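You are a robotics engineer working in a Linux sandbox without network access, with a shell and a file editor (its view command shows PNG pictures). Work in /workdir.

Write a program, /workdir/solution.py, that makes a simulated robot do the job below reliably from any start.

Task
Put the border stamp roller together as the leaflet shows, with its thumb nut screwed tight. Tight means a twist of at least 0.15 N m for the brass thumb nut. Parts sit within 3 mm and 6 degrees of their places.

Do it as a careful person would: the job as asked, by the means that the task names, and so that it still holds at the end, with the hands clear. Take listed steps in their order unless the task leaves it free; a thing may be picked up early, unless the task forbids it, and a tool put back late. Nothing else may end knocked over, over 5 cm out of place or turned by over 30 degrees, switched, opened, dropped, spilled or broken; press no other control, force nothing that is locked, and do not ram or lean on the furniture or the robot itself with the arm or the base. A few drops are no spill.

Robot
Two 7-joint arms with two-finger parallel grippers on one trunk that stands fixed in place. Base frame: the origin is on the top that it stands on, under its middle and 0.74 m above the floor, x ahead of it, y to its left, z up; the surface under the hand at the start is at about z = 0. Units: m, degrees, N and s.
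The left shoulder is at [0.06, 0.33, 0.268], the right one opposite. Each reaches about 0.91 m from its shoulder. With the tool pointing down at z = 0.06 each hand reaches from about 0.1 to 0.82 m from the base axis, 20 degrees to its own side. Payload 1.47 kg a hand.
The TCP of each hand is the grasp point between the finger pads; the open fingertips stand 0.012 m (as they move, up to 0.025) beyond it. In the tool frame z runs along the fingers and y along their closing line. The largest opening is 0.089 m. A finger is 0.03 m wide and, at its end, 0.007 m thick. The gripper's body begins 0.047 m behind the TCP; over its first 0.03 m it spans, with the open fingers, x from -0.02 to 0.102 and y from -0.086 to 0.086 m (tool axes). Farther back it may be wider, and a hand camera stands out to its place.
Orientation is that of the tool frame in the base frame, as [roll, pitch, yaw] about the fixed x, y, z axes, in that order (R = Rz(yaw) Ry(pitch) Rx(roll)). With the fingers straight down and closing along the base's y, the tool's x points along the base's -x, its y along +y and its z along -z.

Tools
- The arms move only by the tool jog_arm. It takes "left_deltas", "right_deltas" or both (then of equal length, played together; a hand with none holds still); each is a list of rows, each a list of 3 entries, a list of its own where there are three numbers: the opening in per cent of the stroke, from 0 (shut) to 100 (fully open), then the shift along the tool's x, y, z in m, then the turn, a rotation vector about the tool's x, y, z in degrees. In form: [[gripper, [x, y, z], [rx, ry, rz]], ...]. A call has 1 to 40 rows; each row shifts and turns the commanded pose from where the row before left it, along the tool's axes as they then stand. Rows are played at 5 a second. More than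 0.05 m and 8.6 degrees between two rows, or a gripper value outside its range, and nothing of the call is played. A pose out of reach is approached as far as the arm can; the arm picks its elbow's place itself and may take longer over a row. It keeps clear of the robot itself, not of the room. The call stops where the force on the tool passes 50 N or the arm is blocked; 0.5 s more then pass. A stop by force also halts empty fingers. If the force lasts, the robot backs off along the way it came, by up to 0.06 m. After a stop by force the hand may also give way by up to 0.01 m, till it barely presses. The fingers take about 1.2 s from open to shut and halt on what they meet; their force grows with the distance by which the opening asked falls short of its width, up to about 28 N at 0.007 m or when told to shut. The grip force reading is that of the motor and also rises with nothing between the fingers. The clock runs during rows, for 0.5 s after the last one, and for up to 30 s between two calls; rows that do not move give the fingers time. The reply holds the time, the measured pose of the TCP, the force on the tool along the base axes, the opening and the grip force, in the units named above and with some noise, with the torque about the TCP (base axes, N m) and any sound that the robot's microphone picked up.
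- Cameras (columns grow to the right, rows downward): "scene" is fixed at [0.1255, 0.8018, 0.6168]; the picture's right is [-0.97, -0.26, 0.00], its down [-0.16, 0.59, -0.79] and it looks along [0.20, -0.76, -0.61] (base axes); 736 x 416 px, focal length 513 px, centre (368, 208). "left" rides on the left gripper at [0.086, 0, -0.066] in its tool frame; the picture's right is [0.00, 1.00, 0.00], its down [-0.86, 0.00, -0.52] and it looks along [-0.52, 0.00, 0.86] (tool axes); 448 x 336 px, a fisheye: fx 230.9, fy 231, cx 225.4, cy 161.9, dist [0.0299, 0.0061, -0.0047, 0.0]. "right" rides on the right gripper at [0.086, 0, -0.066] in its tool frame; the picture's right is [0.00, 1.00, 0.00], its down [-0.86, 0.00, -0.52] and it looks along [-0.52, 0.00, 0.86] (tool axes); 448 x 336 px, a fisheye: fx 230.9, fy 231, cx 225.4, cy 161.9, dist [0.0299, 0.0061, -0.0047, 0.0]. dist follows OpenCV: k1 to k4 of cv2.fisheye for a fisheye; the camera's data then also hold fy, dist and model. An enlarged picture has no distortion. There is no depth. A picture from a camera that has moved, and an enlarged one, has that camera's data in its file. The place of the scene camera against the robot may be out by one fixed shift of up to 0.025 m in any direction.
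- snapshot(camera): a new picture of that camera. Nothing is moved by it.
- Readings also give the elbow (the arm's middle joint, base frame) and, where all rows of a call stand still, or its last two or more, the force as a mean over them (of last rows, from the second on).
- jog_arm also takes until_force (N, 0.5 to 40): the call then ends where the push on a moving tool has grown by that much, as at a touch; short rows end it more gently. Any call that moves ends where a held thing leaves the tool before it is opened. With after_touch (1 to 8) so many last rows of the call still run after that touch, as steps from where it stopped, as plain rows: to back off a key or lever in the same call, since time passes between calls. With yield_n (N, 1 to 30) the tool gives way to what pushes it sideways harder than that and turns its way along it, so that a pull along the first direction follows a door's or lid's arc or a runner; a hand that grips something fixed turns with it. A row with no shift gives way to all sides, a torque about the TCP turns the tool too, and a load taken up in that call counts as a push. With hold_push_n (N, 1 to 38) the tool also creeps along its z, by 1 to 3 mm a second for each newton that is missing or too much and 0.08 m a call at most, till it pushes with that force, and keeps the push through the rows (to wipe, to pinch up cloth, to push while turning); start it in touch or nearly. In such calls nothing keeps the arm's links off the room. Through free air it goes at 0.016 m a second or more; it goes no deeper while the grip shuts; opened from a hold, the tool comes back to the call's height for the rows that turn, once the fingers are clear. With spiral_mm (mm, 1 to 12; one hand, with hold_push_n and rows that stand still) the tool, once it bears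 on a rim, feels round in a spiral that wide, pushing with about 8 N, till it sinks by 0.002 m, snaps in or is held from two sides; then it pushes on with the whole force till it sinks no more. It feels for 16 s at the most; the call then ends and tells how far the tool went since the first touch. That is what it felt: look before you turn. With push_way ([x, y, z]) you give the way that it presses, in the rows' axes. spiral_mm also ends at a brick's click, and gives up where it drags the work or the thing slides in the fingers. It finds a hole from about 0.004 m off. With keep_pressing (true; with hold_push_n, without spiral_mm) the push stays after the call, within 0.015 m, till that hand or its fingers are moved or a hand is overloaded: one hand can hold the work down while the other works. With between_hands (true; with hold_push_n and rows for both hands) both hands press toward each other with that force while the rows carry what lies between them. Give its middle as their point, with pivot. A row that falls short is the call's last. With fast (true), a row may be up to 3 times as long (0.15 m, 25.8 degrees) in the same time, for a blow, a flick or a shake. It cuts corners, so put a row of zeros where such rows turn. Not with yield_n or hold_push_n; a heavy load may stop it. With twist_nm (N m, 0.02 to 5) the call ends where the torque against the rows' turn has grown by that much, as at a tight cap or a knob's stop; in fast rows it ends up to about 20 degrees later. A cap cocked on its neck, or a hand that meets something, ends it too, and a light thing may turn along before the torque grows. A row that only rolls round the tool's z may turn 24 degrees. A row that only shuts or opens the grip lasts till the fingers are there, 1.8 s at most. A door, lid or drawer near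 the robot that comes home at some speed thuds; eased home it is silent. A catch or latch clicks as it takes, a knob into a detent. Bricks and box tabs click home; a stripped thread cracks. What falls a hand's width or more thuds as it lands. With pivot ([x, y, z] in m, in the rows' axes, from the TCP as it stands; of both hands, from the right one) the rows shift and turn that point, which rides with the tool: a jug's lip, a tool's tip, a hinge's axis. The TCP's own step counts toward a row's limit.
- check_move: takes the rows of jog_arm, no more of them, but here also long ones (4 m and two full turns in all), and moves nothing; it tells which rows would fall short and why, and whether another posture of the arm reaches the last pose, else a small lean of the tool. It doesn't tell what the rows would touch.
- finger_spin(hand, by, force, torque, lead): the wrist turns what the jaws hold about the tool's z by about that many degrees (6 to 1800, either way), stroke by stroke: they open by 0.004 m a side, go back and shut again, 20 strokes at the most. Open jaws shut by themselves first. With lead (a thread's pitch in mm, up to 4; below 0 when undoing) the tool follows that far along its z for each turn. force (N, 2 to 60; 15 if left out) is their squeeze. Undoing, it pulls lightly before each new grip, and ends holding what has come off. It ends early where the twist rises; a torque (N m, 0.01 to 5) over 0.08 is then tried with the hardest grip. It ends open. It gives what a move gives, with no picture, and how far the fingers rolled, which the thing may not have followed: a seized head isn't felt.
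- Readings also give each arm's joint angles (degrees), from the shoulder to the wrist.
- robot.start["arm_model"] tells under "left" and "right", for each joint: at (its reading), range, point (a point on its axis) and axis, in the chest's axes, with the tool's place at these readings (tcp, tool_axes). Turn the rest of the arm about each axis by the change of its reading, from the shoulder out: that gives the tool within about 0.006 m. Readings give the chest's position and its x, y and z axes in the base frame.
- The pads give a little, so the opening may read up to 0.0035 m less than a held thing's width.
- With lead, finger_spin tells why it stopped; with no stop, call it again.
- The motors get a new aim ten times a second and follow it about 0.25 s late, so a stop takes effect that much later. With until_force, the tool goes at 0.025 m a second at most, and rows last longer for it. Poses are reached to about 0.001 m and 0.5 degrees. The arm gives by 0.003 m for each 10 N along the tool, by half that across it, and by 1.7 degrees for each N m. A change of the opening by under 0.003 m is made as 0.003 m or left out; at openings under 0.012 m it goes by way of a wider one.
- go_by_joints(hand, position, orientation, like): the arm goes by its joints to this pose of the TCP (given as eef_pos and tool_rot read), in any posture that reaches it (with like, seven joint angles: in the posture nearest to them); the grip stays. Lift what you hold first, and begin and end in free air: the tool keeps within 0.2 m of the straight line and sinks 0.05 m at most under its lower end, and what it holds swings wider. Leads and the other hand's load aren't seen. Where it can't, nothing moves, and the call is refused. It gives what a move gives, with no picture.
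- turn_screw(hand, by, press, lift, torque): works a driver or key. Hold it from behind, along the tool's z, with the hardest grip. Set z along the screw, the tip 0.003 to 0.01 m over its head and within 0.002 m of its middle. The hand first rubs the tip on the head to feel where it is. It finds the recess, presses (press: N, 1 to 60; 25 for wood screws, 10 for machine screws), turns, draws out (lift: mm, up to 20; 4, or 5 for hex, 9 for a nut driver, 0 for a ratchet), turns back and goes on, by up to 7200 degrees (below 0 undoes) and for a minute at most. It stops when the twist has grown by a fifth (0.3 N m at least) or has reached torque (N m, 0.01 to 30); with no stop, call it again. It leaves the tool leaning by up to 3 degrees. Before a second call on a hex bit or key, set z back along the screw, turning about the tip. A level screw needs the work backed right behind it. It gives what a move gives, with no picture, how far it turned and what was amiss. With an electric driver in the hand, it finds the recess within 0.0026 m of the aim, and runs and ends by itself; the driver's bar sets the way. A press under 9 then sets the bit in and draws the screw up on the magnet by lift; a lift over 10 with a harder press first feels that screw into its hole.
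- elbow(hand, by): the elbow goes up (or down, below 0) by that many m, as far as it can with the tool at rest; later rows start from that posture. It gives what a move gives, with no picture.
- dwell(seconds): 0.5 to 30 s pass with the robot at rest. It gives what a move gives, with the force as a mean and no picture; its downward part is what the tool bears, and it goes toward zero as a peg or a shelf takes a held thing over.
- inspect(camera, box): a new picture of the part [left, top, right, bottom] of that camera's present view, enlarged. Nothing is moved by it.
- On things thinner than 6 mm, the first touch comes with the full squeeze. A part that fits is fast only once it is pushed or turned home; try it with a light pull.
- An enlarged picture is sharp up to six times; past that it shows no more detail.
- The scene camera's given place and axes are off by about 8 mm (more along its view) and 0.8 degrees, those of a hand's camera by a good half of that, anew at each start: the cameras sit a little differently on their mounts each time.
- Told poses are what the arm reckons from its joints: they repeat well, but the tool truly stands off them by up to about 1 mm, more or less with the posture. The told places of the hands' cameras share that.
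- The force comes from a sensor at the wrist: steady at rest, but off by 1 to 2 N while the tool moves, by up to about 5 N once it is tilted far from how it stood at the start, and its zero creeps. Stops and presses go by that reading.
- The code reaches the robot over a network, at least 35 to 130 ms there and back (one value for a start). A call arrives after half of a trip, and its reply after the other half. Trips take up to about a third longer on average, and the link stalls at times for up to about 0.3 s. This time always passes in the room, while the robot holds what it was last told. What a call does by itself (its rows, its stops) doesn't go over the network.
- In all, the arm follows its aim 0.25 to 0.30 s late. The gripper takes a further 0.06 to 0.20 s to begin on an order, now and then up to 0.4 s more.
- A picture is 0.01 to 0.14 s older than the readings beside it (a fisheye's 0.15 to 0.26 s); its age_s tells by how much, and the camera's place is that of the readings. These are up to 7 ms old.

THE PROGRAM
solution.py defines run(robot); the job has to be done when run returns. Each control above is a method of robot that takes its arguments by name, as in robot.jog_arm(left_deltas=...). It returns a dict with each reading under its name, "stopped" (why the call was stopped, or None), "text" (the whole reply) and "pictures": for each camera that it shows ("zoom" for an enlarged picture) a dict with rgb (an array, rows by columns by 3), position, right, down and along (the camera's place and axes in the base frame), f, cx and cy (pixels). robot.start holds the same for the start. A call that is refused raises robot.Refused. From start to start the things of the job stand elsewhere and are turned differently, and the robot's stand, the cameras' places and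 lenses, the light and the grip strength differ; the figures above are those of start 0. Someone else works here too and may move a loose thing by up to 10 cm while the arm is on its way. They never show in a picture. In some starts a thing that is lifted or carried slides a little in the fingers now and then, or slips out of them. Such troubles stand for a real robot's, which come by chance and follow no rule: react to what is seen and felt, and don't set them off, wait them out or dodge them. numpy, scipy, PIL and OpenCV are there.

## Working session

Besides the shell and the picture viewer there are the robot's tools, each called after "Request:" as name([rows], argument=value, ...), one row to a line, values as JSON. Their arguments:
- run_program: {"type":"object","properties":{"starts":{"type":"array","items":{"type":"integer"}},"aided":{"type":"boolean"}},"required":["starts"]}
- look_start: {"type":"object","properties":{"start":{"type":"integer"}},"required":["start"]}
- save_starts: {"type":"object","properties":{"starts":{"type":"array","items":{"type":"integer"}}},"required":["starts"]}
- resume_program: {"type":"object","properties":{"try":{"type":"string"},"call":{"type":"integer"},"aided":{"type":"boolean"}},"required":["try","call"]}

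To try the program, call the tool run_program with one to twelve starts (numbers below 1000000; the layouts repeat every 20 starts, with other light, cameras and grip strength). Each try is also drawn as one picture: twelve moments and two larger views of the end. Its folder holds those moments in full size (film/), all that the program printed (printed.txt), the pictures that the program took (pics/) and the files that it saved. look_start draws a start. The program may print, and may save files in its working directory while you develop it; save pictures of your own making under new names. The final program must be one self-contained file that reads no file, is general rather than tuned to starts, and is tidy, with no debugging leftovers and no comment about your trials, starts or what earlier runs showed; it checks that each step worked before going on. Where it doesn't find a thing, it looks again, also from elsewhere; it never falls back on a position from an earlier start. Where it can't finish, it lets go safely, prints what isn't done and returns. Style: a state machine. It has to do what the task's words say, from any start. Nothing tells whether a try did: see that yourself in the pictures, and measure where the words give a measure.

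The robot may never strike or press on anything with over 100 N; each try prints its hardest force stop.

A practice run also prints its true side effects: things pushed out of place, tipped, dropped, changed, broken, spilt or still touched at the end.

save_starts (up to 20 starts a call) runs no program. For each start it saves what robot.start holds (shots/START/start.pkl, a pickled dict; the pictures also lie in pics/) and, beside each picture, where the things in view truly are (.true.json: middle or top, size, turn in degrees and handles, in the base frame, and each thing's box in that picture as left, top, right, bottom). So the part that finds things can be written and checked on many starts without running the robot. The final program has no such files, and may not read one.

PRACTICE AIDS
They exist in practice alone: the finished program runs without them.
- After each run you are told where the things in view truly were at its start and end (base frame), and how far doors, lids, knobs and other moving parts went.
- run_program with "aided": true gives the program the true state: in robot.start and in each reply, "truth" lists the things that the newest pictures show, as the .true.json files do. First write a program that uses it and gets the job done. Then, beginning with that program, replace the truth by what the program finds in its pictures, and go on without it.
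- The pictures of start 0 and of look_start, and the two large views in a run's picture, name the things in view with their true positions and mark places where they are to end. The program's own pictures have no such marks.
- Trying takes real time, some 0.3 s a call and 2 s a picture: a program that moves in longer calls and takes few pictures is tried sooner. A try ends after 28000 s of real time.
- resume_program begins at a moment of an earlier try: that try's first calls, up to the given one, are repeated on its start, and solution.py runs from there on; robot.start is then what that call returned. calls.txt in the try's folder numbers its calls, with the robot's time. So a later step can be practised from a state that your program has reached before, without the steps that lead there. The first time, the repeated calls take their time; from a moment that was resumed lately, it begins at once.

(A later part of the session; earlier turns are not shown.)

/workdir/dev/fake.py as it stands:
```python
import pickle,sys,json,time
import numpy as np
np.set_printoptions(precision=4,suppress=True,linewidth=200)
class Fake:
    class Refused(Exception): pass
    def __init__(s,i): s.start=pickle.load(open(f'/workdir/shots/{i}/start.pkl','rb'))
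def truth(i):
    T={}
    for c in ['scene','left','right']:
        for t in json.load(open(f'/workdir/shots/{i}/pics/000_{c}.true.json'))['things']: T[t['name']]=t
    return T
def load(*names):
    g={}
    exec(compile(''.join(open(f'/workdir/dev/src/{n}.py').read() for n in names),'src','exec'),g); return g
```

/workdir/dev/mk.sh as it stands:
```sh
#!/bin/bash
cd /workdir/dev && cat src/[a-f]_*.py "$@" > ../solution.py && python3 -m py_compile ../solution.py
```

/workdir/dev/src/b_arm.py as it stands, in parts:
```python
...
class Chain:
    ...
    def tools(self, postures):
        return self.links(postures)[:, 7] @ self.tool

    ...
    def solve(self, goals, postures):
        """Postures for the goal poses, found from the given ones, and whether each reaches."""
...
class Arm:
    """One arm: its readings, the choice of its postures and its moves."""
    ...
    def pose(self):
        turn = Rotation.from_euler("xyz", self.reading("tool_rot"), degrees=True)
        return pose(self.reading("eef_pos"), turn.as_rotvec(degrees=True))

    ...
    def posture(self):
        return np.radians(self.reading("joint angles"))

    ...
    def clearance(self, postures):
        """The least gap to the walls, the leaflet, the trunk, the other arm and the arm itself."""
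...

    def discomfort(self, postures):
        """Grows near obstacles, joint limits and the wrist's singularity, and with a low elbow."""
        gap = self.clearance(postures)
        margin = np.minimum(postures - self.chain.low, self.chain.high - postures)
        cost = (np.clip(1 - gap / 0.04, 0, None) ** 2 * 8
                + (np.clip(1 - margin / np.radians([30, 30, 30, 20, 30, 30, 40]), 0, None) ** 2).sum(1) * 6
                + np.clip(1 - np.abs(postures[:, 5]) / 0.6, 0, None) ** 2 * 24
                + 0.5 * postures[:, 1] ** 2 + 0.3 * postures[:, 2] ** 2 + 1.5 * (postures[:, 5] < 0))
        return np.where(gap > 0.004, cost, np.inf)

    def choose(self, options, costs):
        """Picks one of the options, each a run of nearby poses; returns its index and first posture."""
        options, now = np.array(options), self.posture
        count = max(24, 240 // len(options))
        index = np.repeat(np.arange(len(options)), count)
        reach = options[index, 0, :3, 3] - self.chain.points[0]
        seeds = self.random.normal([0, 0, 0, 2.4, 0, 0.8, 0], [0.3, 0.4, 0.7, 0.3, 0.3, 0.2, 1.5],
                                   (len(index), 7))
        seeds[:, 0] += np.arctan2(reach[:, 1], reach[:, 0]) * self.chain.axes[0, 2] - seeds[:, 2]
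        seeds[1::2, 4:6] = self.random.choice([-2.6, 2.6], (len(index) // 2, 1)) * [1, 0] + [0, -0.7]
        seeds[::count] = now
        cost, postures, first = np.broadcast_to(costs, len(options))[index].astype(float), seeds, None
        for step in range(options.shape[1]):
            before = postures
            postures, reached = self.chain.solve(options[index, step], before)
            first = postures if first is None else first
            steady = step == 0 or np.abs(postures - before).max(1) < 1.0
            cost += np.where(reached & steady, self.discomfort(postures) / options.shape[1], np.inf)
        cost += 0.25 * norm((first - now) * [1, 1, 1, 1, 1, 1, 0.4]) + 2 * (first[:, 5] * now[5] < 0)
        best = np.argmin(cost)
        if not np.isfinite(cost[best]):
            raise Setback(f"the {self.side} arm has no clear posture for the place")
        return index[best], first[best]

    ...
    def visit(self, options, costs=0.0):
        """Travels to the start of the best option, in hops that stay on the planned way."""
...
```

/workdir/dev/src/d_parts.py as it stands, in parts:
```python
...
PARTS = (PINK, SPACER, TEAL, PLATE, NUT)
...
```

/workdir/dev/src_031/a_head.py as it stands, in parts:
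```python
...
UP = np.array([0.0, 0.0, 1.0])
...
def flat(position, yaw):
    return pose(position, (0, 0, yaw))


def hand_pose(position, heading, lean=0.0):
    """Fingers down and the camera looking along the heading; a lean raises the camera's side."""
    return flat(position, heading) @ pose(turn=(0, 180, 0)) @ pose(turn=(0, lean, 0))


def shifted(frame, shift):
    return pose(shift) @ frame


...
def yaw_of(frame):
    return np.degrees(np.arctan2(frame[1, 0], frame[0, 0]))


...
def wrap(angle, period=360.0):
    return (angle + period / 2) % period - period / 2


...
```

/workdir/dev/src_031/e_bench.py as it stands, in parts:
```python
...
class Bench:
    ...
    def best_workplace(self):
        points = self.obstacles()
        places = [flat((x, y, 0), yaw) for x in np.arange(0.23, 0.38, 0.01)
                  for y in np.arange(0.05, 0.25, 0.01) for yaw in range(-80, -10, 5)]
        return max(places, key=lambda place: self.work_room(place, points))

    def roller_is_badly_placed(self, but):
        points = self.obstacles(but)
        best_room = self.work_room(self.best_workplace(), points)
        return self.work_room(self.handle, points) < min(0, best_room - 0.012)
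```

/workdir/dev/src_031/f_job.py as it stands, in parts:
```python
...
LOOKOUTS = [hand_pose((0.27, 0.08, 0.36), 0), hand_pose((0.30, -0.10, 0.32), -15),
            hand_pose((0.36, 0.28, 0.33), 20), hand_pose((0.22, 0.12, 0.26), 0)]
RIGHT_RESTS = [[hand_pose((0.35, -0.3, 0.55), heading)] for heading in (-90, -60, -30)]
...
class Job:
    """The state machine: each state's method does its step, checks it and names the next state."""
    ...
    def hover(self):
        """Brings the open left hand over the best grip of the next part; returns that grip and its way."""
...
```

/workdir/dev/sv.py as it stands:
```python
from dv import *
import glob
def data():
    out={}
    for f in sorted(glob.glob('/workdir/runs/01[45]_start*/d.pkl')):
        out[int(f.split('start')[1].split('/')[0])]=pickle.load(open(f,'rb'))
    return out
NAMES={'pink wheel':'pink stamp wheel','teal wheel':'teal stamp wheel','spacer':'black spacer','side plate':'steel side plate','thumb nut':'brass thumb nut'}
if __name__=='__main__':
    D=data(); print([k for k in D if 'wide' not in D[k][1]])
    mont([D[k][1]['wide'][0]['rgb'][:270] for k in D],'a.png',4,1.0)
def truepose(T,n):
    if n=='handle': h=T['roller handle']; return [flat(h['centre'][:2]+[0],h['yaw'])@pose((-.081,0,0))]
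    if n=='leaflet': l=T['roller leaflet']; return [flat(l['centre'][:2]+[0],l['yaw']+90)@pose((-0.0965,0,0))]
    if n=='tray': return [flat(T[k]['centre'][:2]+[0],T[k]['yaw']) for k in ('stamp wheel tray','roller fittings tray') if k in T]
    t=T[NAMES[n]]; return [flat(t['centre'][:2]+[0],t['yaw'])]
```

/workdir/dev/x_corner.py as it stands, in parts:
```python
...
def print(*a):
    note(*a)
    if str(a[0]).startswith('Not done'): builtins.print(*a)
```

```bash
cd /workdir/dev; cat t26.py; nproc; cat ../runs/026_start78/dbg.txt | grep -n "HOLD" -A12 | cut -c1-180
```

```text
from sv import *
globals().update(load('a_head','b_arm','c_vision','d_parts','e_bench','f_job'))
D=data()
class Kin(Fake):
    def go_by_joints(s,hand,position,orientation,like):
        s.hops+=1; s.qs.append(np.radians(like)); return {hand+'_eef_pos':position,hand+'_tool_rot':orientation,hand+'_joint angles':like,'stopped':None}
def trip(j,arm,f,tag):
    r=j.cell.robot; r.hops=0; r.qs=[arm.posture]; t0=time.time()
    try: f()
    except Setback as e: return f'{tag} FAIL({e})'
    q=np.vstack([np.linspace(a,b,6) for a,b in zip(r.qs,r.qs[1:])]); t=arm.chain.tools(q)
    return f"{tag} h{r.hops}{'f' if q[-1,5]<0 else ''} z{t[:,2,3].min()*1e3:.0f}-{t[:,2,3].max()*1e3:.0f} t{max(map(tilt_of,t)):.0f} g{arm.clearance(q).min()*1e3:.0f}"
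for k in ([int(a) for a in sys.argv[1:]] or D):
    T=D[k][0]; j=Job(Kin(k-20)); b=j.bench; L,R=j.left,j.right
    out=[trip(j,R,lambda:R.visit(RIGHT_RESTS),'rest')]; trip(j,L,lambda:L.visit([[LOOKOUTS[0]]]),'look')
    j.cell.leaflet_foot=truepose(T,'leaflet')[0]; b.trays=truepose(T,'tray')
    for p in PARTS: b.loose[p.name]=shifted(truepose(T,p.name)[0],UP*.006)
    b.handle=b.best_workplace()
    for n,p in enumerate(PARTS):
        b.fitted=n; trip(j,L,lambda:L.visit([[LOOKOUTS[0]]]),'look'); place=b.loose[p.name]
        hs=yaw_of(place)+np.arange(0,360,180 if p is PLATE else 15); room=b.finger_room(p,place,hs,p.width+.016)
        o=trip(j,L,lambda:L.visit([[at_height(grip_on(p,place,h),CRUISE_Z),grip_on(p,place,h)] for h in hs],np.clip(1-room/.012,0,None)**2*10),'pick')
        if 'FAIL' in o: out.append(o)
        out.append(trip(j,L,j.stand_off,p.name[:4]+('F' if L.posture[5]<0 else '')))
    H=b.handle; out.append(trip(j,L,lambda:L.visit([[H@hand_pose(UP*z,s) for z in (.098,.064)] for s in (0,180)],[0,3]),'over')+f' s{wrap(yaw_of(L.pose)+180-yaw_of(H)):.0f}')
    g=hand_pose((0.15,0,0.028),180,-20); out.append(trip(j,R,lambda:R.visit([[shifted(H@g,UP*z) for z in (.06,0)]]),'hold'))
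    print(k,' | '.join(out),flush=True)
2
153:[303] HOLD fitted=5
154-    v91 roller 0.78 at [309.7 151.4   0.6 -49.9   0. ] d [-1.7 -0.3  0.1 -0.1] 
155-    v92 roller 0.75 at [309.7 151.3   0.6 -49.8   0. ] d [-0.  -0.   0.1  0.1] 
156-      [330] right jog_arm 13 {'until_force': 6.0} [406.2  36.6  28.9 -49.9  20.2] F [ 0.2 -0.2 -0.4] Tz 0.0 w 49.9  
157-      [331] right jog_arm 1 {} [406.3  36.6  28.9 -49.9  20.1] F [ 0.2 -0.2 -0.2] Tz 0.01 w 26.1  
158-[331] SCREW fitted=5
159-    v93 roller 0.73 at [309.7 151.4   0.6 -49.6   0. ] d [-0.   0.   0.1  0.2] 
160-    v94 thumb nut 0.87 at [309.6 151.2  43.4 -49.7   0. ] d [ 0.1 -0.2  3.4 -0.1]  true [311. 150.  43.] 18.0 0
161-    v95 thumb nut 0.87 at [309.5 151.2  43.4 -49.7   0.1] d [ 0.1 -0.2  3.4 -0.1]  true [311. 150.  43.] 18.0 0
162-      [335] left jog_arm 4 {'until_force': 4.0} [310.1 150.7  71.3 130.1   0.1] F [0.5 0.1 0.4] Tz 0.01 w 37.7  
163-      [387] left finger_spin 0 {'by': 900, 'lead': 1.0, 'torque': 0.22} [310.3 150.7  68.4 -50.2   0.2] F [ 0.2  0.3 -0.1] Tz 0.0 w 34.5  900.0
164-      [450] left finger_spin 0 {'by': 900, 'lead': 1.0, 'torque': 0.22} [310.7 150.3  65.5 -50.9   1.1] F [0.6 0.6 0.2] Tz -0.01 w 34.5  900.0
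165-      [487] left finger_spin 0 {'by': 900, 'lead': 1.0, 'torque': 0.22} [311.  150.5  64.3 -24.4   1.1] F [0.9 0.5 0. ] Tz 0.0 w 34.5 the twist at the wrist rose to the torque 
```

```bash
cd /workdir/dev; cat > t53.py <<'E'
from fake import *
globals().update(load('a_head','b_arm','c_vision','d_parts','e_bench','f_job'))
NAMES={'pink wheel':'pink stamp wheel','teal wheel':'teal stamp wheel','spacer':'black spacer','side plate':'steel side plate','thumb nut':'brass thumb nut'}
class Kin(Fake):
    def go_by_joints(s,hand,position,orientation,like):
        s.hops+=1; s.qs.append(np.radians(like)); return {hand+'_eef_pos':position,hand+'_tool_rot':orientation,hand+'_joint angles':like,'stopped':None}
    def jog_arm(s,**a): return {'stopped':None}
def trip(j,arm,f,tag):
    r=j.cell.robot; r.hops=0; r.qs=[arm.posture]
    try: f()
    except Setback as e: return f'{tag} FAIL({e})'
    q=np.vstack([np.linspace(a,b,8) for a,b in zip(r.qs,r.qs[1:])]); t=arm.chain.tools(q)
    return f"{tag}{'F' if q[-1,5]<0 else ''} h{r.hops} t{max(map(tilt_of,t)):.0f} g{arm.clearance(q).min()*1e3:.0f}"
def setup(k):
    T=truth(k); j=Job(Kin(k)); b=j.bench; L,R=j.left,j.right
    trip(j,R,lambda:R.visit(RIGHT_RESTS),'rest'); trip(j,L,lambda:L.visit([[LOOKOUTS[0]]]),'look')
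    t=T['roller leaflet']; j.cell.leaflet_foot=flat((*t['centre'][:2],0),t['yaw']+90)@pose((-.0965,0,0))
    b.trays=[flat((*t['centre'][:2],0),t['yaw']) for n,t in T.items() if 'tray' in n]
    for p in PARTS:
        t=T[NAMES[p.name]]; b.loose[p.name]=flat(np.array(t['centre'])-UP*p.height/2,t['yaw'])
    t=T['roller handle']; b.handle=flat((*t['centre'][:2],0),t['yaw'])@pose((-.081,0,0))
    return j,b,L,R
def hold(j):
    b,L,R=j.bench,j.left,j.right; H=b.handle
    o=trip(j,L,lambda:L.visit([[H@hand_pose(UP*z,s) for z in (.098,.064)] for s in (0,180)],[0,3]),'over')+f' s{wrap(yaw_of(L.pose)+180-yaw_of(H)):.0f}'
    g=hand_pose((0.15,0,0.028),180,-20); return o+' '+trip(j,R,lambda:R.visit([[shifted(H@g,UP*z) for z in (.06,0)]]),'hold')
if __name__=='__main__':
  for k in ([int(a) for a in sys.argv[1:]] or range(20)):
    j,b,L,R=setup(k); out=[]
    if b.roller_is_badly_placed(but=None): b.handle=b.best_workplace(); out.append('A')
    for n,p in enumerate(PARTS):
        b.fitted=n; o=trip(j,L,lambda:L.visit([[LOOKOUTS[0]]]),'look')
        if 'FAIL' in o: out.append(o)
        out.append(trip(j,L,j.hover,p.name[:4])); del b.loose[p.name]
        o=trip(j,L,j.stand_off,'so')
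        if 'F' in o: out.append(o)
    out.append(hold(j))
    print(k,' | '.join(out),flush=True)
E
ls ../shots | tr '\n' ' '; (python3 t53.py 0 1 2 3 4 5 6 7 8 9 > /tmp/a.txt 2>&1 & python3 t53.py 10 11 12 13 14 15 16 17 18 19 > /tmp/b.txt 2>&1; wait); cat /tmp/a.txt /tmp/b.txt
```

```text
0 1 10 11 12 13 14 15 16 17 18 19 2 3 4 5 6 7 8 9 92 0 A | pink h5 t180 g113 | spac h3 t180 g88 | teal h5 t180 g73 | side h3 t180 g115 | thum h3 t180 g74 | over h1 t180 g79 s0 hold h12 t180 g33
1 A | pink h5 t180 g78 | spac h3 t180 g100 | tealF h10 t180 g68 | soF h2 t180 g57 | side h3 t180 g90 | thum h3 t180 g102 | over h1 t180 g65 s0 hold h12 t180 g35
2 A | pink h5 t180 g72 | spac h4 t180 g43 | tealF h10 t180 g57 | soF h2 t180 g57 | side h3 t180 g76 | thum h4 t180 g7 | over h1 t180 g45 s0 hold h12 t180 g29
3 A | pink h5 t180 g67 | spac h3 t180 g58 | tealF h7 t180 g36 | soF h2 t180 g41 | side h3 t180 g80 | thum h4 t180 g55 | over h1 t180 g45 s0 hold h11 t180 g26
4 pink h5 t180 g103 | spac h3 t180 g111 | teal h5 t180 g74 | side h3 t180 g100 | thum h4 t180 g125 | over h1 t180 g51 s0 hold h12 t180 g29
5 A | pink h5 t180 g76 | spac h4 t180 g21 | tealF h10 t180 g62 | soF h9 t180 g24 | side h4 t180 g90 | thum h4 t180 g30 | over h3 t180 g43 s0 hold h13 t180 g30
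6 A | pink h4 t180 g69 | spac h3 t180 g98 | teal h5 t180 g91 | side h3 t180 g125 | thum h3 t180 g94 | over h1 t180 g76 s0 hold h12 t180 g33
7 A | pink h4 t180 g78 | spac h4 t180 g83 | teal h5 t180 g63 | side h4 t180 g77 | thum h4 t180 g64 | over h1 t180 g100 s0 hold h14 t180 g25
8 A | pink h4 t180 g79 | spac h3 t180 g91 | teal h5 t180 g87 | side h4 t180 g86 | thum h3 t180 g57 | over h1 t180 g96 s0 hold h11 t180 g30
9 A | pink h5 t180 g99 | spac h3 t180 g89 | teal h5 t180 g81 | side h3 t180 g127 | thum h3 t180 g96 | over h1 t180 g44 s0 hold h12 t180 g35
10 A | pink h4 t180 g75 | spac h3 t180 g105 | teal h5 t180 g66 | side h4 t180 g66 | thum h4 t180 g79 | over h1 t180 g87 s0 hold h11 t180 g31
11 A | pink h5 t180 g72 | spac h4 t180 g71 | tealF h12 t180 g42 | soF h2 t180 g73 | side h3 t180 g97 | thum h4 t180 g58 | over h1 t180 g47 s0 hold h13 t180 g25
12 A | pink h5 t180 g60 | spac h3 t180 g83 | tealF h12 t180 g55 | soF h3 t180 g52 | side h3 t180 g91 | thum h4 t180 g56 | over h1 t180 g45 s0 hold h14 t180 g31
13 A | pink h5 t180 g79 | spac h3 t180 g103 | tealF h10 t180 g45 | soF h2 t180 g38 | side h3 t180 g70 | thum h4 t180 g75 | over h1 t180 g81 s0 hold h13 t180 g28
14 A | pink h4 t180 g94 | spac h3 t180 g126 | teal h5 t180 g49 | side h4 t180 g126 | thum h3 t180 g101 | over h1 t180 g88 s0 hold h11 t180 g28
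15 A | pink h4 t180 g93 | spac h3 t180 g75 | tealF h10 t180 g87 | soF h8 t180 g48 | side h3 t180 g122 | thum h4 t180 g59 | over h2 t180 g70 s0 hold h10 t180 g27
16 A | pink h5 t180 g65 | spac h3 t180 g70 | tealF h10 t180 g48 | soF h7 t180 g48 | side h4 t180 g62 | thum h4 t180 g28 | over h2 t180 g54 s0 hold h12 t180 g30
17 pink h4 t180 g75 | spac h3 t180 g72 | teal h5 t180 g83 | side h3 t180 g87 | thum h4 t180 g50 | over h1 t180 g75 s0 hold h13 t180 g24
18 A | pink h4 t180 g92 | spac h3 t180 g118 | tealF h10 t180 g88 | soF h8 t180 g39 | side h4 t180 g95 | thum h4 t180 g98 | over h2 t180 g57 s0 hold h12 t180 g31
19 A | pink h4 t180 g82 | spac h3 t180 g127 | teal h5 t180 g75 | side h4 t180 g93 | thum h4 t180 g108 | over h1 t180 g77 s0 hold h12 t180 g33
```

```bash
cd /workdir/dev; diff src_026/b_arm.py src/b_arm.py | head -80; grep -h "teal wheel" ../shots/*/pics/000_scene.true.json | head -0; python3 - <<'E'
from fake import *
for k in range(20):
    T=truth(k); s=Fake(k).start; sh=np.array(s['arm_model']['left']['point'][0])+s['chest position']
    t=T['teal stamp wheel']['centre']; p=T['pink stamp wheel']['centre']
    print(k,t,round(np.hypot(*(t[:2]-sh[:2])),3),round(np.hypot(*(p[:2]-sh[:2])),3),sh.round(3))
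E
```

```text
5c5
< LEAFLET_SLOPE, LEAFLET_TOP, LEAFLET_HALF_WIDTH = np.radians(56), 0.27, 0.21
---
> LEAFLET_SLOPE, LEAFLET_TOP, LEAFLET_HALF_WIDTH = np.radians(60), 0.27, 0.21
6a7
> FAR_SIDE = flat((0.36, 0.08, 0), 0)  # the arms keep off this side of the table until the leaflet is seen
17c18
<     [7, -.101, .028, .875, .02], [7, -.101, -.028, .875, .02]])
---
>     [7, -.101, .036, .875, .026], [7, -.101, -.036, .875, .026]])
135c136
<                 + np.clip(1 - np.abs(postures[:, 5]) / 0.5, 0, None) ** 2 * 6
---
>                 + np.clip(1 - np.abs(postures[:, 5]) / 0.6, 0, None) ** 2 * 24
145c146,147
<         seeds = self.random.normal([0, 0, 0, 2.4, 0, 0.8, 0], [0.3, 0.4, 0.7, 0.3, 0.3, 0.2, 1.5], (len(index), 7))
---
>         seeds = self.random.normal([0, 0, 0, 2.4, 0, 0.8, 0], [0.3, 0.4, 0.7, 0.3, 0.3, 0.2, 1.5],
>                                    (len(index), 7))
169c171,172
<         goals = [shifted(hand @ pose(turn=lean), position) for hand, lean, position in zip(upright, leans, positions)]
---
>         goals = [shifted(hand @ pose(turn=lean), position)
>                  for hand, lean, position in zip(upright, leans, positions)]
246a250
>         """Waits out the age of the pictures after a move."""
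263c267
<         self.leaflet_foot = flat((0.36, 0.08, 0), 0)
---
>         self.leaflet_foot = FAR_SIDE
0 [0.293, 0.395, 0.011] 0.242 0.331 [0.06  0.33  0.268]
1 [0.246, 0.393, 0.011] 0.196 0.258 [0.06  0.33  0.268]
2 [0.21, 0.31, 0.011] 0.151 0.241 [0.06  0.33  0.268]
3 [0.222, 0.417, 0.011] 0.184 0.256 [0.06  0.33  0.268]
4 [0.29, 0.435, 0.011] 0.253 0.307 [0.06  0.33  0.268]
5 [0.219, 0.312, 0.011] 0.16 0.252 [0.06  0.33  0.268]
6 [0.336, 0.399, 0.011] 0.284 0.35 [0.06  0.33  0.268]
7 [0.281, 0.331, 0.011] 0.221 0.299 [0.06  0.33  0.268]
8 [0.327, 0.397, 0.011] 0.275 0.339 [0.06  0.33  0.268]
9 [0.304, 0.443, 0.011] 0.269 0.332 [0.06  0.33  0.268]
10 [0.283, 0.319, 0.011] 0.224 0.31 [0.06  0.33  0.268]
11 [0.223, 0.364, 0.011] 0.167 0.254 [0.06  0.33  0.268]
12 [0.191, 0.427, 0.011] 0.163 0.217 [0.06  0.33  0.268]
13 [0.234, 0.352, 0.011] 0.175 0.255 [0.06  0.33  0.268]
14 [0.26, 0.375, 0.011] 0.205 0.284 [0.06  0.33  0.268]
15 [0.25, 0.303, 0.011] 0.192 0.285 [0.06  0.33  0.268]
16 [0.202, 0.331, 0.011] 0.142 0.227 [0.06  0.33  0.268]
17 [0.32, 0.396, 0.011] 0.268 0.347 [0.06  0.33  0.268]
18 [0.251, 0.327, 0.011] 0.191 0.283 [0.06  0.33  0.268]
19 [0.302, 0.377, 0.011] 0.247 0.312 [0.06  0.33  0.268]
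```

```bash
cd /workdir/dev; cat > t54.py <<'E'
from t53 import *
import t53
src=open('src/b_arm.py').read()
def variant(a,w,neg):
    code=src[src.index('    def discomfort'):src.index('    def choose')].replace('/ 0.6, 0, None) ** 2 * 24',f'/ {a}, 0, None) ** 2 * {w}').replace('1.5 * (postures',f'{neg} * (postures')
    g={}; import textwrap; exec(textwrap.dedent(code),Arm.choose.__globals__,g); Arm.discomfort=g['discomfort']
for k in (1,2,3,5,11,12,13,15,16,18):
    out=[]
    for v in ((.5,6,1.5),(.6,24,1.5),(.6,24,100)):
        variant(*v); j,b,L,R=setup(k); b.handle=b.best_workplace(); b.fitted=2; del b.loose['pink wheel'],b.loose['spacer']
        res=[]; o=trip(j,L,lambda:res.append(j.hover()),'teal')
        if res:
            q,ok=L.chain.solve(res[0][0][None],L.posture[None]); o+=f" {np.degrees(L.posture).round().astype(int)} q6 {np.degrees(q[0,5]):.0f}"
        out.append(o)
    print(k,*out,sep='\n   ',flush=True)
E
python3 t54.py
```

```text
1
   tealF h7 t180 g89 [  62  -30  -63  156  141  -45 -114] q6 -29
   tealF h7 t180 g87 [  65  -34  -64  157  137  -47 -139] q6 -32
   teal h5 t180 g51 [ 29 -78 -61 175 -60  80 -46] q6 69
2
   tealF h6 t180 g57 [  66  -29  -42  164  151  -42 -114] q6 -25
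   tealF h7 t180 g54 [ 84 -41 -53 166 137 -50 -94] q6 -32
   tealF h7 t180 g54 [ 84 -41 -53 166 137 -50 -94] q6 -32
3
   tealF h12 t180 g42 [  47  -29  -58  159  144  -44 -105] q6 -28
   tealF h12 t180 g44 [  49  -31  -59  159  142  -45 -133] q6 -29
   tealF h12 t180 g44 [  49  -31  -59  159  142  -45 -133] q6 -29
5
   tealF h6 t180 g59 [ 80 -36 -53 164 140 -47 -92] q6 -29
   tealF h6 t180 g59 [ 80 -36 -53 164 140 -47 -92] q6 -29
   tealF h6 t180 g59 [ 80 -36 -53 164 140 -47 -92] q6 -29
11
   tealF h7 t180 g41 [ 54 -28 -49 161 148 -43 -87] q6 -25
   tealF h7 t180 g41 [ 65 -36 -55 163 139 -48 -59] q6 -30
   tealF h7 t180 g41 [ 65 -36 -55 163 139 -48 -59] q6 -30
12
   tealF h12 t180 g35 [ 36 -34 -53 163 142 -46  89] q6 -28
   tealF h11 t180 g55 [  43  -40  -56  164  136  -50 -112] q6 -33
   tealF h11 t180 g55 [  43  -40  -56  164  136  -50 -112] q6 -33
13
   tealF h6 t180 g78 [  65  -29  -54  160  145  -44 -128] q6 -27
   tealF h7 t180 g59 [ 74 -38 -59 162 136 -49 -71] q6 -33
   tealF h7 t180 g59 [ 74 -38 -59 162 136 -49 -71] q6 -33
15
   tealF h7 t180 g87 [ 86 -29 -61 157 143 -44 -97] q6 -29
   tealF h7 t180 g68 [ 91 -34 -63 158 137 -48  15] q6 -32
   tealF h7 t180 g68 [ 91 -34 -63 158 137 -48  15] q6 -32
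16
   tealF h6 t180 g46 [  58  -31  -41  166  150  -43 -109] q6 -25
   tealF h6 t180 g48 [  64  -34  -44  166  146  -45 -118] q6 -27
   tealF h6 t180 g48 [  64  -34  -44  166  146  -45 -118] q6 -27
18
   tealF h7 t180 g84 [ 81 -31 -61 158 141 -45 -97] q6 -29
   tealF h7 t180 g71 [ 85 -36 -63 159 136 -49  14] q6 -33
   tealF h7 t180 g71 [ 85 -36 -63 159 136 -49  14] q6 -33
```

```bash
cd /workdir/dev; ./mk.sh y_dbg.py; awk 'length>110' src/*
```

```text
(no output)
```

Request:
run_program(starts=[94,95,96,97,98,99,100,101,102,103,104,105], aided=true)

```text
start 94: the program ran to its end; ended at 537 s after 310 calls; force stops 0; side effects: none; picture: runs/033_start94/film.png
truly, at the start (base frame, m): roller handle middle [0.34, 0.135, 0.025], turned -18.0 degrees; pink stamp wheel middle [0.344, 0.334, 0.012], turned -87.0 degrees; black spacer middle [0.304, -0.028, 0.017], turned -123.0 degrees; teal stamp wheel middle [0.26, 0.376, 0.011], turned -87.0 degrees; steel side plate middle [0.352, -0.101, 0.016], turned -123.0 degrees; brass thumb nut middle [0.266, -0.087, 0.013], turned -123.0 degrees; roller leaflet middle [0.603, 0.158, 0.133], turned -87.0 degrees; roller fittings tray middle [0.314, -0.076, 0.009], turned -123.0 degrees; stamp wheel tray middle [0.301, 0.357, 0.008], turned -87.0 degrees
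truly, at the end (base frame, m): roller handle middle [0.349, 0.124, 0.025], turned -43.0 degrees; pink stamp wheel middle [0.29, 0.18, 0.01], turned 170.0 degrees; teal stamp wheel middle [0.29, 0.18, 0.027], turned 170.0 degrees; steel side plate middle [0.309, 0.162, 0.035], turned -43.0 degrees; brass thumb nut middle [0.291, 0.18, 0.044], turned 140.0 degrees; roller leaflet middle [0.603, 0.158, 0.133], turned -87.0 degrees; roller fittings tray middle [0.314, -0.076, 0.009], turned -123.0 degrees; stamp wheel tray middle [0.301, 0.357, 0.008], turned -87.0 degrees
Fetch: the left hand did not arrive: stopped in row 4 (left hand): the held thing left the tool; the commanded pose is now the measured one.
The roller is together and its thumb nut is tight.

start 95: the program ran to its end; ended at 631 s after 392 calls; force stops 0; side effects: none; picture: runs/033_start95/film.png
truly, at the start (base frame, m): roller handle middle [0.425, 0.056, 0.025], turned -83.0 degrees; pink stamp wheel middle [0.339, 0.274, 0.012], turned -79.0 degrees; black spacer middle [0.215, -0.089, 0.017], turned -76.0 degrees; teal stamp wheel middle [0.25, 0.303, 0.011], turned -79.0 degrees; steel side plate middle [0.301, -0.104, 0.016], turned -76.0 degrees; brass thumb nut middle [0.231, -0.157, 0.013], turned -76.0 degrees; roller leaflet middle [0.569, 0.082, 0.133], turned -91.0 degrees; roller fittings tray middle [0.257, -0.115, 0.009], turned -76.0 degrees; stamp wheel tray middle [0.293, 0.291, 0.008], turned -79.0 degrees
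truly, at the end (base frame, m): roller handle middle [0.363, 0.07, 0.025], turned -65.0 degrees; pink stamp wheel middle [0.329, 0.143, 0.01], turned -24.0 degrees; teal stamp wheel middle [0.329, 0.143, 0.027], turned -82.0 degrees; steel side plate middle [0.34, 0.12, 0.035], turned -65.0 degrees; brass thumb nut middle [0.328, 0.143, 0.044], turned -27.0 degrees; roller leaflet middle [0.569, 0.082, 0.133], turned -91.0 degrees; roller fittings tray middle [0.257, -0.115, 0.009], turned -76.0 degrees; stamp wheel tray middle [0.293, 0.291, 0.008], turned -79.0 degrees
Fit: stopped (left hand): the held thing left the tool; the commanded pose is now the measured one.
Fetch: the left hand did not arrive: stopped in row 1 (left hand): the held thing left the tool; the commanded pose is now the measured one.
Fit: stopped (left hand): the held thing left the tool; the commanded pose is now the measured one.
The roller is together and its thumb nut is tight.

start 96: the program ran to its end; ended at 507 s after 290 calls; force stops 0; side effects: none; picture: runs/033_start96/film.png
truly, at the start (base frame, m): roller handle middle [0.243, 0.077, 0.025], turned -15.0 degrees; pink stamp wheel middle [0.282, 0.282, 0.012], turned -93.0 degrees; black spacer middle [0.217, -0.094, 0.017], turned -120.0 degrees; teal stamp wheel middle [0.202, 0.331, 0.011], turned -93.0 degrees; steel side plate middle [0.269, -0.164, 0.016], turned -120.0 degrees; brass thumb nut middle [0.182, -0.155, 0.013], turned -120.0 degrees; roller leaflet middle [0.566, 0.037, 0.133], turned -90.0 degrees; roller fittings tray middle [0.23, -0.142, 0.009], turned -120.0 degrees; stamp wheel tray middle [0.241, 0.309, 0.008], turned -93.0 degrees
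truly, at the end (base frame, m): roller handle middle [0.302, 0.059, 0.025], turned -50.0 degrees; pink stamp wheel middle [0.25, 0.121, 0.01], turned -144.0 degrees; teal stamp wheel middle [0.25, 0.122, 0.027], turned 6.0 degrees; steel side plate middle [0.267, 0.102, 0.035], turned -51.0 degrees; brass thumb nut middle [0.251, 0.121, 0.044], turned -174.0 degrees; roller leaflet middle [0.566, 0.037, 0.133], turned -90.0 degrees; roller fittings tray middle [0.23, -0.142, 0.009], turned -120.0 degrees; stamp wheel tray middle [0.241, 0.309, 0.008], turned -93.0 degrees
The roller is together and its thumb nut is tight.

start 97: the program ran to its end; ended at 489 s after 277 calls; force stops 0; side effects: none; picture: runs/033_start97/film.png
truly, at the start (base frame, m): roller handle middle [0.282, 0.101, 0.025], turned -50.0 degrees; pink stamp wheel middle [0.406, 0.359, 0.012], turned -84.0 degrees; black spacer middle [0.212, -0.093, 0.017], turned -81.0 degrees; teal stamp wheel middle [0.32, 0.396, 0.011], turned -84.0 degrees; steel side plate middle [0.296, -0.114, 0.016], turned -81.0 degrees; brass thumb nut middle [0.223, -0.162, 0.013], turned -81.0 degrees; roller leaflet middle [0.528, 0.013, 0.133], turned -100.0 degrees; stamp wheel tray middle [0.362, 0.38, 0.008], turned -84.0 degrees; roller fittings tray middle [0.252, -0.122, 0.009], turned -81.0 degrees
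truly, at the end (base frame, m): roller handle middle [0.282, 0.1, 0.025], turned -50.0 degrees; pink stamp wheel middle [0.23, 0.162, 0.01], turned 56.0 degrees; teal stamp wheel middle [0.23, 0.162, 0.027], turned 135.0 degrees; steel side plate middle [0.247, 0.142, 0.035], turned 130.0 degrees; brass thumb nut middle [0.23, 0.162, 0.044], turned -161.0 degrees; roller leaflet middle [0.528, 0.013, 0.133], turned -100.0 degrees; roller fittings tray middle [0.252, -0.122, 0.009], turned -81.0 degrees; stamp wheel tray middle [0.362, 0.38, 0.008], turned -84.0 degrees
Fetch: something is in the way of the left fingers.
The roller is together and its thumb nut is tight.

start 98: the program ran to its end; ended at 500 s after 294 calls; force stops 0; side effects: none; picture: runs/033_start98/film.png
truly, at the start (base frame, m): roller handle middle [0.368, 0.079, 0.025], turned -145.0 degrees; pink stamp wheel middle [0.342, 0.306, 0.012], turned -75.0 degrees; black spacer middle [0.328, -0.101, 0.017], turned -96.0 degrees; teal stamp wheel middle [0.251, 0.327, 0.011], turned -75.0 degrees; steel side plate middle [0.404, -0.144, 0.016], turned -96.0 degrees; brass thumb nut middle [0.32, -0.171, 0.013], turned -96.0 degrees; roller leaflet middle [0.607, 0.123, 0.133], turned -87.0 degrees; roller fittings tray middle [0.359, -0.139, 0.009], turned -96.0 degrees; stamp wheel tray middle [0.295, 0.318, 0.008], turned -75.0 degrees
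truly, at the end (base frame, m): roller handle middle [0.363, 0.086, 0.025], turned -50.0 degrees; pink stamp wheel middle [0.311, 0.148, 0.01], turned -5.0 degrees; teal stamp wheel middle [0.311, 0.148, 0.027], turned 6.0 degrees; steel side plate middle [0.328, 0.128, 0.035], turned -50.0 degrees; brass thumb nut middle [0.311, 0.148, 0.044], turned 20.0 degrees; roller leaflet middle [0.607, 0.123, 0.133], turned -87.0 degrees; roller fittings tray middle [0.359, -0.14, 0.009], turned -96.0 degrees; stamp wheel tray middle [0.295, 0.318, 0.008], turned -75.0 degrees
The roller is together and its thumb nut is tight.

start 99: the program ran to its end; ended at 499 s after 287 calls; force stops 0; side effects: none; picture: runs/033_start99/film.png
truly, at the start (base frame, m): roller handle middle [0.275, 0.11, 0.025], turned -6.0 degrees; pink stamp wheel middle [0.371, 0.314, 0.012], turned -104.0 degrees; black spacer middle [0.319, -0.061, 0.017], turned -96.0 degrees; teal stamp wheel middle [0.302, 0.377, 0.011], turned -104.0 degrees; steel side plate middle [0.395, -0.104, 0.016], turned -96.0 degrees; brass thumb nut middle [0.311, -0.13, 0.013], turned -96.0 degrees; roller leaflet middle [0.593, 0.086, 0.133], turned -85.0 degrees; roller fittings tray middle [0.35, -0.099, 0.009], turned -96.0 degrees; stamp wheel tray middle [0.336, 0.348, 0.008], turned -104.0 degrees
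truly, at the end (base frame, m): roller handle middle [0.311, 0.129, 0.025], turned -41.0 degrees; pink stamp wheel middle [0.25, 0.182, 0.01], turned 126.0 degrees; teal stamp wheel middle [0.25, 0.182, 0.027], turned 141.0 degrees; steel side plate middle [0.27, 0.165, 0.035], turned 139.0 degrees; brass thumb nut middle [0.25, 0.182, 0.044], turned -174.0 degrees; roller leaflet middle [0.593, 0.086, 0.133], turned -85.0 degrees; roller fittings tray middle [0.35, -0.099, 0.009], turned -96.0 degrees; stamp wheel tray middle [0.336, 0.348, 0.008], turned -104.0 degrees
The roller is together and its thumb nut is tight.

start 100: the program ran to its end; ended at 535 s after 315 calls; force stops 0; side effects: none; picture: runs/033_start100/film.png
truly, at the start (base frame, m): roller handle middle [0.343, 0.107, 0.025], turned -19.0 degrees; pink stamp wheel middle [0.386, 0.385, 0.012], turned -67.0 degrees; black spacer middle [0.232, -0.051, 0.017], turned -91.0 degrees; teal stamp wheel middle [0.293, 0.395, 0.011], turned -67.0 degrees; steel side plate middle [0.311, -0.088, 0.016], turned -91.0 degrees; brass thumb nut middle [0.23, -0.121, 0.013], turned -91.0 degrees; roller leaflet middle [0.597, 0.052, 0.133], turned -92.0 degrees; roller fittings tray middle [0.266, -0.087, 0.009], turned -91.0 degrees; stamp wheel tray middle [0.338, 0.392, 0.008], turned -67.0 degrees
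truly, at the end (base frame, m): roller handle middle [0.323, 0.139, 0.025], turned -40.0 degrees; pink stamp wheel middle [0.262, 0.192, 0.01], turned -168.0 degrees; teal stamp wheel middle [0.262, 0.192, 0.027], turned 145.0 degrees; steel side plate middle [0.282, 0.175, 0.035], turned 140.0 degrees; brass thumb nut middle [0.262, 0.192, 0.044], turned -163.0 degrees; roller leaflet middle [0.597, 0.052, 0.133], turned -92.0 degrees; roller fittings tray middle [0.266, -0.087, 0.009], turned -91.0 degrees; stamp wheel tray middle [0.338, 0.392, 0.008], turned -67.0 degrees
Fetch: the left hand has no proper hold of the teal wheel.
The roller is together and its thumb nut is tight.

start 101: the program ran to its end; ended at 490 s after 285 calls; force stops 0; side effects: none; picture: runs/033_start101/film.png
truly, at the start (base frame, m): roller handle middle [0.264, 0.119, 0.025], turned -1.0 degrees; pink stamp wheel middle [0.318, 0.333, 0.012], turned -101.0 degrees; black spacer middle [0.256, -0.012, 0.017], turned -83.0 degrees; teal stamp wheel middle [0.246, 0.393, 0.011], turned -101.0 degrees; steel side plate middle [0.34, -0.038, 0.016], turned -83.0 degrees; brass thumb nut middle [0.264, -0.082, 0.013], turned -83.0 degrees; roller leaflet middle [0.584, 0.158, 0.133], turned -99.0 degrees; stamp wheel tray middle [0.282, 0.366, 0.008], turned -101.0 degrees; roller fittings tray middle [0.295, -0.043, 0.009], turned -83.0 degrees
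truly, at the end (base frame, m): roller handle middle [0.313, 0.169, 0.025], turned -41.0 degrees; pink stamp wheel middle [0.252, 0.222, 0.01], turned 153.0 degrees; teal stamp wheel middle [0.252, 0.222, 0.027], turned 151.0 degrees; steel side plate middle [0.272, 0.204, 0.035], turned 139.0 degrees; brass thumb nut middle [0.252, 0.221, 0.044], turned -153.0 degrees; roller leaflet middle [0.584, 0.158, 0.133], turned -99.0 degrees; roller fittings tray middle [0.295, -0.043, 0.009], turned -83.0 degrees; stamp wheel tray middle [0.282, 0.366, 0.008], turned -101.0 degrees
The roller is together and its thumb nut is tight.

start 102: the program ran to its end; ended at 618 s after 358 calls; force stops 0; side effects: none; picture: runs/033_start102/film.png
truly, at the start (base frame, m): roller handle middle [0.27, 0.061, 0.025], turned 71.0 degrees; pink stamp wheel middle [0.293, 0.266, 0.012], turned -89.0 degrees; black spacer middle [0.194, -0.144, 0.017], turned -79.0 degrees; teal stamp wheel middle [0.21, 0.31, 0.011], turned -89.0 degrees; steel side plate middle [0.279, -0.164, 0.016], turned -79.0 degrees; brass thumb nut middle [0.207, -0.213, 0.013], turned -79.0 degrees; roller leaflet middle [0.487, 0.03, 0.133], turned -94.0 degrees; roller fittings tray middle [0.235, -0.172, 0.009], turned -79.0 degrees; stamp wheel tray middle [0.251, 0.29, 0.008], turned -89.0 degrees
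truly, at the end (base frame, m): roller handle middle [0.268, 0.064, 0.025], turned -70.0 degrees; pink stamp wheel middle [0.24, 0.14, 0.01], turned -20.0 degrees; teal stamp wheel middle [0.24, 0.14, 0.027], turned 171.0 degrees; steel side plate middle [0.249, 0.116, 0.035], turned -70.0 degrees; brass thumb nut middle [0.24, 0.14, 0.044], turned 178.0 degrees; roller leaflet middle [0.487, 0.03, 0.133], turned -94.0 degrees; roller fittings tray middle [0.235, -0.172, 0.009], turned -79.0 degrees; stamp wheel tray middle [0.251, 0.29, 0.008], turned -89.0 degrees
Arrange: the left hand did not arrive: stopped in row 5 (left hand): the held thing left the tool; the commanded pose is now the measured one.
Fetch: the left hand did not arrive: stopped in row 5 (left hand): the held thing left the tool; the commanded pose is now the measured one.
The roller is together and its thumb nut is tight.

start 103: the program ran to its end; ended at 549 s after 305 calls; force stops 0; side effects: none; picture: runs/033_start103/film.png
truly, at the start (base frame, m): roller handle middle [0.183, 0.177, 0.025], turned -71.0 degrees; pink stamp wheel middle [0.31, 0.386, 0.012], turned -81.0 degrees; black spacer middle [0.203, -0.053, 0.017], turned -115.0 degrees; teal stamp wheel middle [0.222, 0.417, 0.011], turned -81.0 degrees; steel side plate middle [0.26, -0.118, 0.016], turned -115.0 degrees; brass thumb nut middle [0.173, -0.116, 0.013], turned -115.0 degrees; roller leaflet middle [0.474, 0.072, 0.133], turned -90.0 degrees; roller fittings tray middle [0.22, -0.099, 0.009], turned -115.0 degrees; stamp wheel tray middle [0.264, 0.404, 0.008], turned -81.0 degrees
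truly, at the end (base frame, m): roller handle middle [0.275, 0.115, 0.025], turned -66.0 degrees; pink stamp wheel middle [0.242, 0.189, 0.01], turned 154.0 degrees; teal stamp wheel middle [0.242, 0.189, 0.027], turned -177.0 degrees; steel side plate middle [0.253, 0.165, 0.035], turned 114.0 degrees; brass thumb nut middle [0.242, 0.189, 0.044], turned 141.0 degrees; roller leaflet middle [0.474, 0.072, 0.133], turned -90.0 degrees; roller fittings tray middle [0.22, -0.099, 0.009], turned -115.0 degrees; stamp wheel tray middle [0.264, 0.404, 0.008], turned -81.0 degrees
The roller is together and its thumb nut is tight.

start 104: the program ran to its end; ended at 476 s after 247 calls; force stops 0; side effects: none; picture: runs/033_start104/film.png
truly, at the start (base frame, m): roller handle middle [0.341, 0.151, 0.025], turned -55.0 degrees; pink stamp wheel middle [0.363, 0.376, 0.012], turned -100.0 degrees; black spacer middle [0.302, -0.117, 0.017], turned -62.0 degrees; teal stamp wheel middle [0.29, 0.435, 0.011], turned -100.0 degrees; steel side plate middle [0.39, -0.11, 0.016], turned -62.0 degrees; brass thumb nut middle [0.335, -0.178, 0.013], turned -62.0 degrees; roller fittings tray middle [0.35, -0.131, 0.009], turned -62.0 degrees; roller leaflet middle [0.605, 0.097, 0.133], turned -89.0 degrees; stamp wheel tray middle [0.326, 0.408, 0.008], turned -100.0 degrees
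truly, at the end (base frame, m): roller handle middle [0.341, 0.15, 0.025], turned -55.0 degrees; pink stamp wheel middle [0.295, 0.216, 0.01], turned -35.0 degrees; teal stamp wheel middle [0.295, 0.216, 0.027], turned 130.0 degrees; steel side plate middle [0.31, 0.195, 0.035], turned 125.0 degrees; brass thumb nut middle [0.295, 0.216, 0.044], turned -135.0 degrees; roller leaflet middle [0.605, 0.097, 0.133], turned -89.0 degrees; roller fittings tray middle [0.35, -0.131, 0.009], turned -62.0 degrees; stamp wheel tray middle [0.326, 0.408, 0.008], turned -100.0 degrees
The roller is together and its thumb nut is tight.

start 105: the program ran to its end; ended at 518 s after 297 calls; force stops 0; side effects: none; picture: runs/033_start105/film.png
truly, at the start (base frame, m): roller handle middle [0.272, 0.074, 0.025], turned 10.0 degrees; pink stamp wheel middle [0.307, 0.282, 0.012], turned -80.0 degrees; black spacer middle [0.224, -0.218, 0.017], turned -68.0 degrees; teal stamp wheel middle [0.219, 0.312, 0.011], turned -80.0 degrees; steel side plate middle [0.312, -0.22, 0.016], turned -68.0 degrees; brass thumb nut middle [0.251, -0.283, 0.013], turned -68.0 degrees; roller leaflet middle [0.518, -0.059, 0.133], turned -89.0 degrees; roller fittings tray middle [0.27, -0.237, 0.009], turned -68.0 degrees; stamp wheel tray middle [0.262, 0.299, 0.008], turned -80.0 degrees
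truly, at the end (base frame, m): roller handle middle [0.29, 0.02, 0.025], turned -60.0 degrees; pink stamp wheel middle [0.25, 0.09, 0.01], turned -21.0 degrees; teal stamp wheel middle [0.25, 0.09, 0.027], turned 17.0 degrees; steel side plate middle [0.262, 0.067, 0.035], turned -60.0 degrees; brass thumb nut middle [0.25, 0.09, 0.044], turned 22.0 degrees; roller leaflet middle [0.518, -0.059, 0.133], turned -89.0 degrees; roller fittings tray middle [0.27, -0.237, 0.009], turned -68.0 degrees; stamp wheel tray middle [0.262, 0.299, 0.008], turned -80.0 degrees
The roller is together and its thumb nut is tight.
```

```bash
cd /workdir/runs; for s in 97 100; do echo == $s; grep -B7 -A16 "^Fetch:" 033_start$s/dbg.txt | grep -v "tray" | cut -c1-190; done
```

```text
== 97
    v11 side plate 0.34 at [253.3 142.8   8.8 127.6  24.2] d [-2.9 -6.7  0.8  4.9]  true [ 296. -114.   14.] -81.0 0
    v12 side plate 0.75 at [ 297.3 -114.8   13.6   99.4    0. ] d [ 1.3  0.5  5.6 -2.6]  true [ 296. -114.   14.] -81.0 0
    v13 side plate 0.74 at [ 298.1 -116.    10.9   99.2    2. ] d [-0.1 -0.1  2.9 -2.8]  true [ 296. -114.   14.] -81.0 0
    v14 thumb nut 0.97 at [ 223.8 -162.     5.7    1.6    0. ] d [-0.2 -4.  -2.3  1.6]  true [ 223. -162.    6.] -81.0 0
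[11] FETCH fitted=0
    v15 pink wheel 1.00 at [406.4 358.8   6.7   0.    0. ] d [-1.1 -1.  -0.6  0. ]  true [406. 359.   6.] -84.0 0
      [28] left jog_arm 12 {'until_force': 4.0} [ 406.8  359.    37.2 -150.1    0.2] F [0.  0.1 0.9] Tz 0.01 w 68.0 stopped in row 12 (left hand): the force on the tool changed by as muc 
Fetch: something is in the way of the left fingers.
[28] RECOVER fitted=0
[32] SURVEY fitted=0
    v18 roller 0.82 at [232.  163.    0.6 -50.4   0. ] d [-1.7 -3.8  0.1  1.6] 
    v19 pink wheel 0.99 at [418.3 409.9   8.    0.    0. ] d [ 2.3  1.9 -0.   0. ]  true [416. 410.   6.] -88.0 0
    v20 spacer 0.73 at [213.  -92.8  13.8  -0.    0. ] d [-1.   1.2  5.8 -0. ]  true [212. -93.  14.] -81.0 0
    v21 spacer 0.72 at [213.1 -93.3  12.9   0.    0.8] d [-0.9  0.7  4.9 -0. ]  true [212. -93.  14.] -81.0 0
    v22 teal wheel 1.00 at [322.6 396.8   6.4   0.    0. ] d [ 0.6  2.8 -1.6  0. ]  true [320. 396.   6.] -84.0 0
    v23 side plate 0.34 at [252.8 145.    8.9 133.7   0. ] d [ 0.3 -4.1  0.9  1.7]  true [ 296. -114.   14.] -81.0 0
    v24 side plate 0.36 at [252.9 145.3  10.9 131.8   5.7] d [ 0.5 -4.4  2.9 -0.1]  true [ 296. -114.   14.] -81.0 0
    v25 side plate 0.76 at [ 297.8 -114.7   13.8   99.3    0. ] d [ 3.7  1.5  5.8 -2.7]  true [ 296. -114.   14.] -81.0 0
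    v26 side plate 0.75 at [ 299.1 -116.6    9.9   99.1    3. ] d [ 1.6  0.6  1.9 -2.9]  true [ 296. -114.   14.] -81.0 0
    v27 thumb nut 0.97 at [ 224.3 -162.     5.6    1.6    0. ] d [ 0.3 -4.  -2.4  1.6]  true [ 223. -162.    6.] -81.0 0
[40] FETCH fitted=0
    v28 pink wheel 1.00 at [416.4 409.7   7.1   0.    0. ] d [-1.9 -0.2 -0.9  0. ]  true [416. 410.   6.] -88.0 0
== 100
    v54 side plate 0.85 at [310.9 -88.4  14.1  88.5   0. ] d [ 1.6  1.1  6.1 -1.5]  true [311. -88.  14.] -91.0 0
    v55 side plate 0.85 at [312.2 -90.   10.3  88.    2.3] d [-0.  -0.2  2.3 -1.9]  true [311. -88.  14.] -91.0 0
    v56 thumb nut 0.96 at [ 229.8 -121.     6.5   -8.8    0. ] d [-0.2 -3.  -1.5 -8.8]  true [ 230. -121.    6.] -91.0 0
[163] FETCH fitted=2
    v57 teal wheel 1.00 at [293.7 394.4   6.6  -0.    0. ] d [-0.4 -0.3  0.3 -0. ]  true [293. 395.   6.] -67.0 0
      [178] left jog_arm 12 {'until_force': 4.0} [ 293.7  394.2   30.4 -105.1    0. ] F [ 0.1 -0.3  0.3] Tz 0.0 w 67.6  
      [180] left jog_arm 1 {} [ 293.5  394.1   30.3 -105.1    0. ] F [ 0.1 -0.4  0.5] Tz 0.01 w 0.0  
Fetch: the left hand has no proper hold of the teal wheel.
[180] RECOVER fitted=2
[185] SURVEY fitted=2
    v60 roller 0.78 at [260.4 190.1   0.5 -39.8   0. ] d [-1.3 -1.   0.   0.2] 
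    v61 teal wheel 1.00 at [361.2 410.2   6.5   0.    0. ] d [ 1.2  2.2 -1.5  0. ]  true [361. 410.   6.] -69.0 0
    v62 side plate 0.83 at [310.8 -88.2  14.2  88.5   0. ] d [ 1.8  1.2  6.2 -1.5]  true [311. -88.  14.] -91.0 0
    v63 side plate 0.81 at [312.1 -89.8  10.5  88.    2.2] d [ 0.2 -0.1  2.5 -1.9]  true [311. -88.  14.] -91.0 0
    v64 thumb nut 0.98 at [ 229.8 -120.9    6.6    5.9    0. ] d [-0.2 -2.9 -1.4  5.9]  true [ 230. -121.    6.] -91.0 0
[194] FETCH fitted=2
    v65 teal wheel 1.00 at [361.1 409.9   6.5  -0.    0. ] d [-0.1 -0.3 -0.  -0. ]  true [361. 410.   6.] -69.0 0
      [210] left jog_arm 12 {'until_force': 4.0} [361.2 410.1  30.8 -74.8   0.1] F [0.  0.1 0.4] Tz 0.01 w 60.8  
      [211] left jog_arm 1 {} [361.1 410.1  30.8 -74.8   0.1] F [ 0.  -0.1  0.7] Tz 0.0 w 51.6  
[214] FIT fitted=2
    v66 roller 0.82 at [260.1 190.2   0.4 -39.7   0. ] d [-0.3 -0.1 -0.1  0. ] 
    v67 teal wheel 0.87 at [260.3 189.9  62.9 -39.8   0.1] d [ 0.4 -0.2 -0.1  0. ]  true [260. 190.  63.] 146.0 0
```

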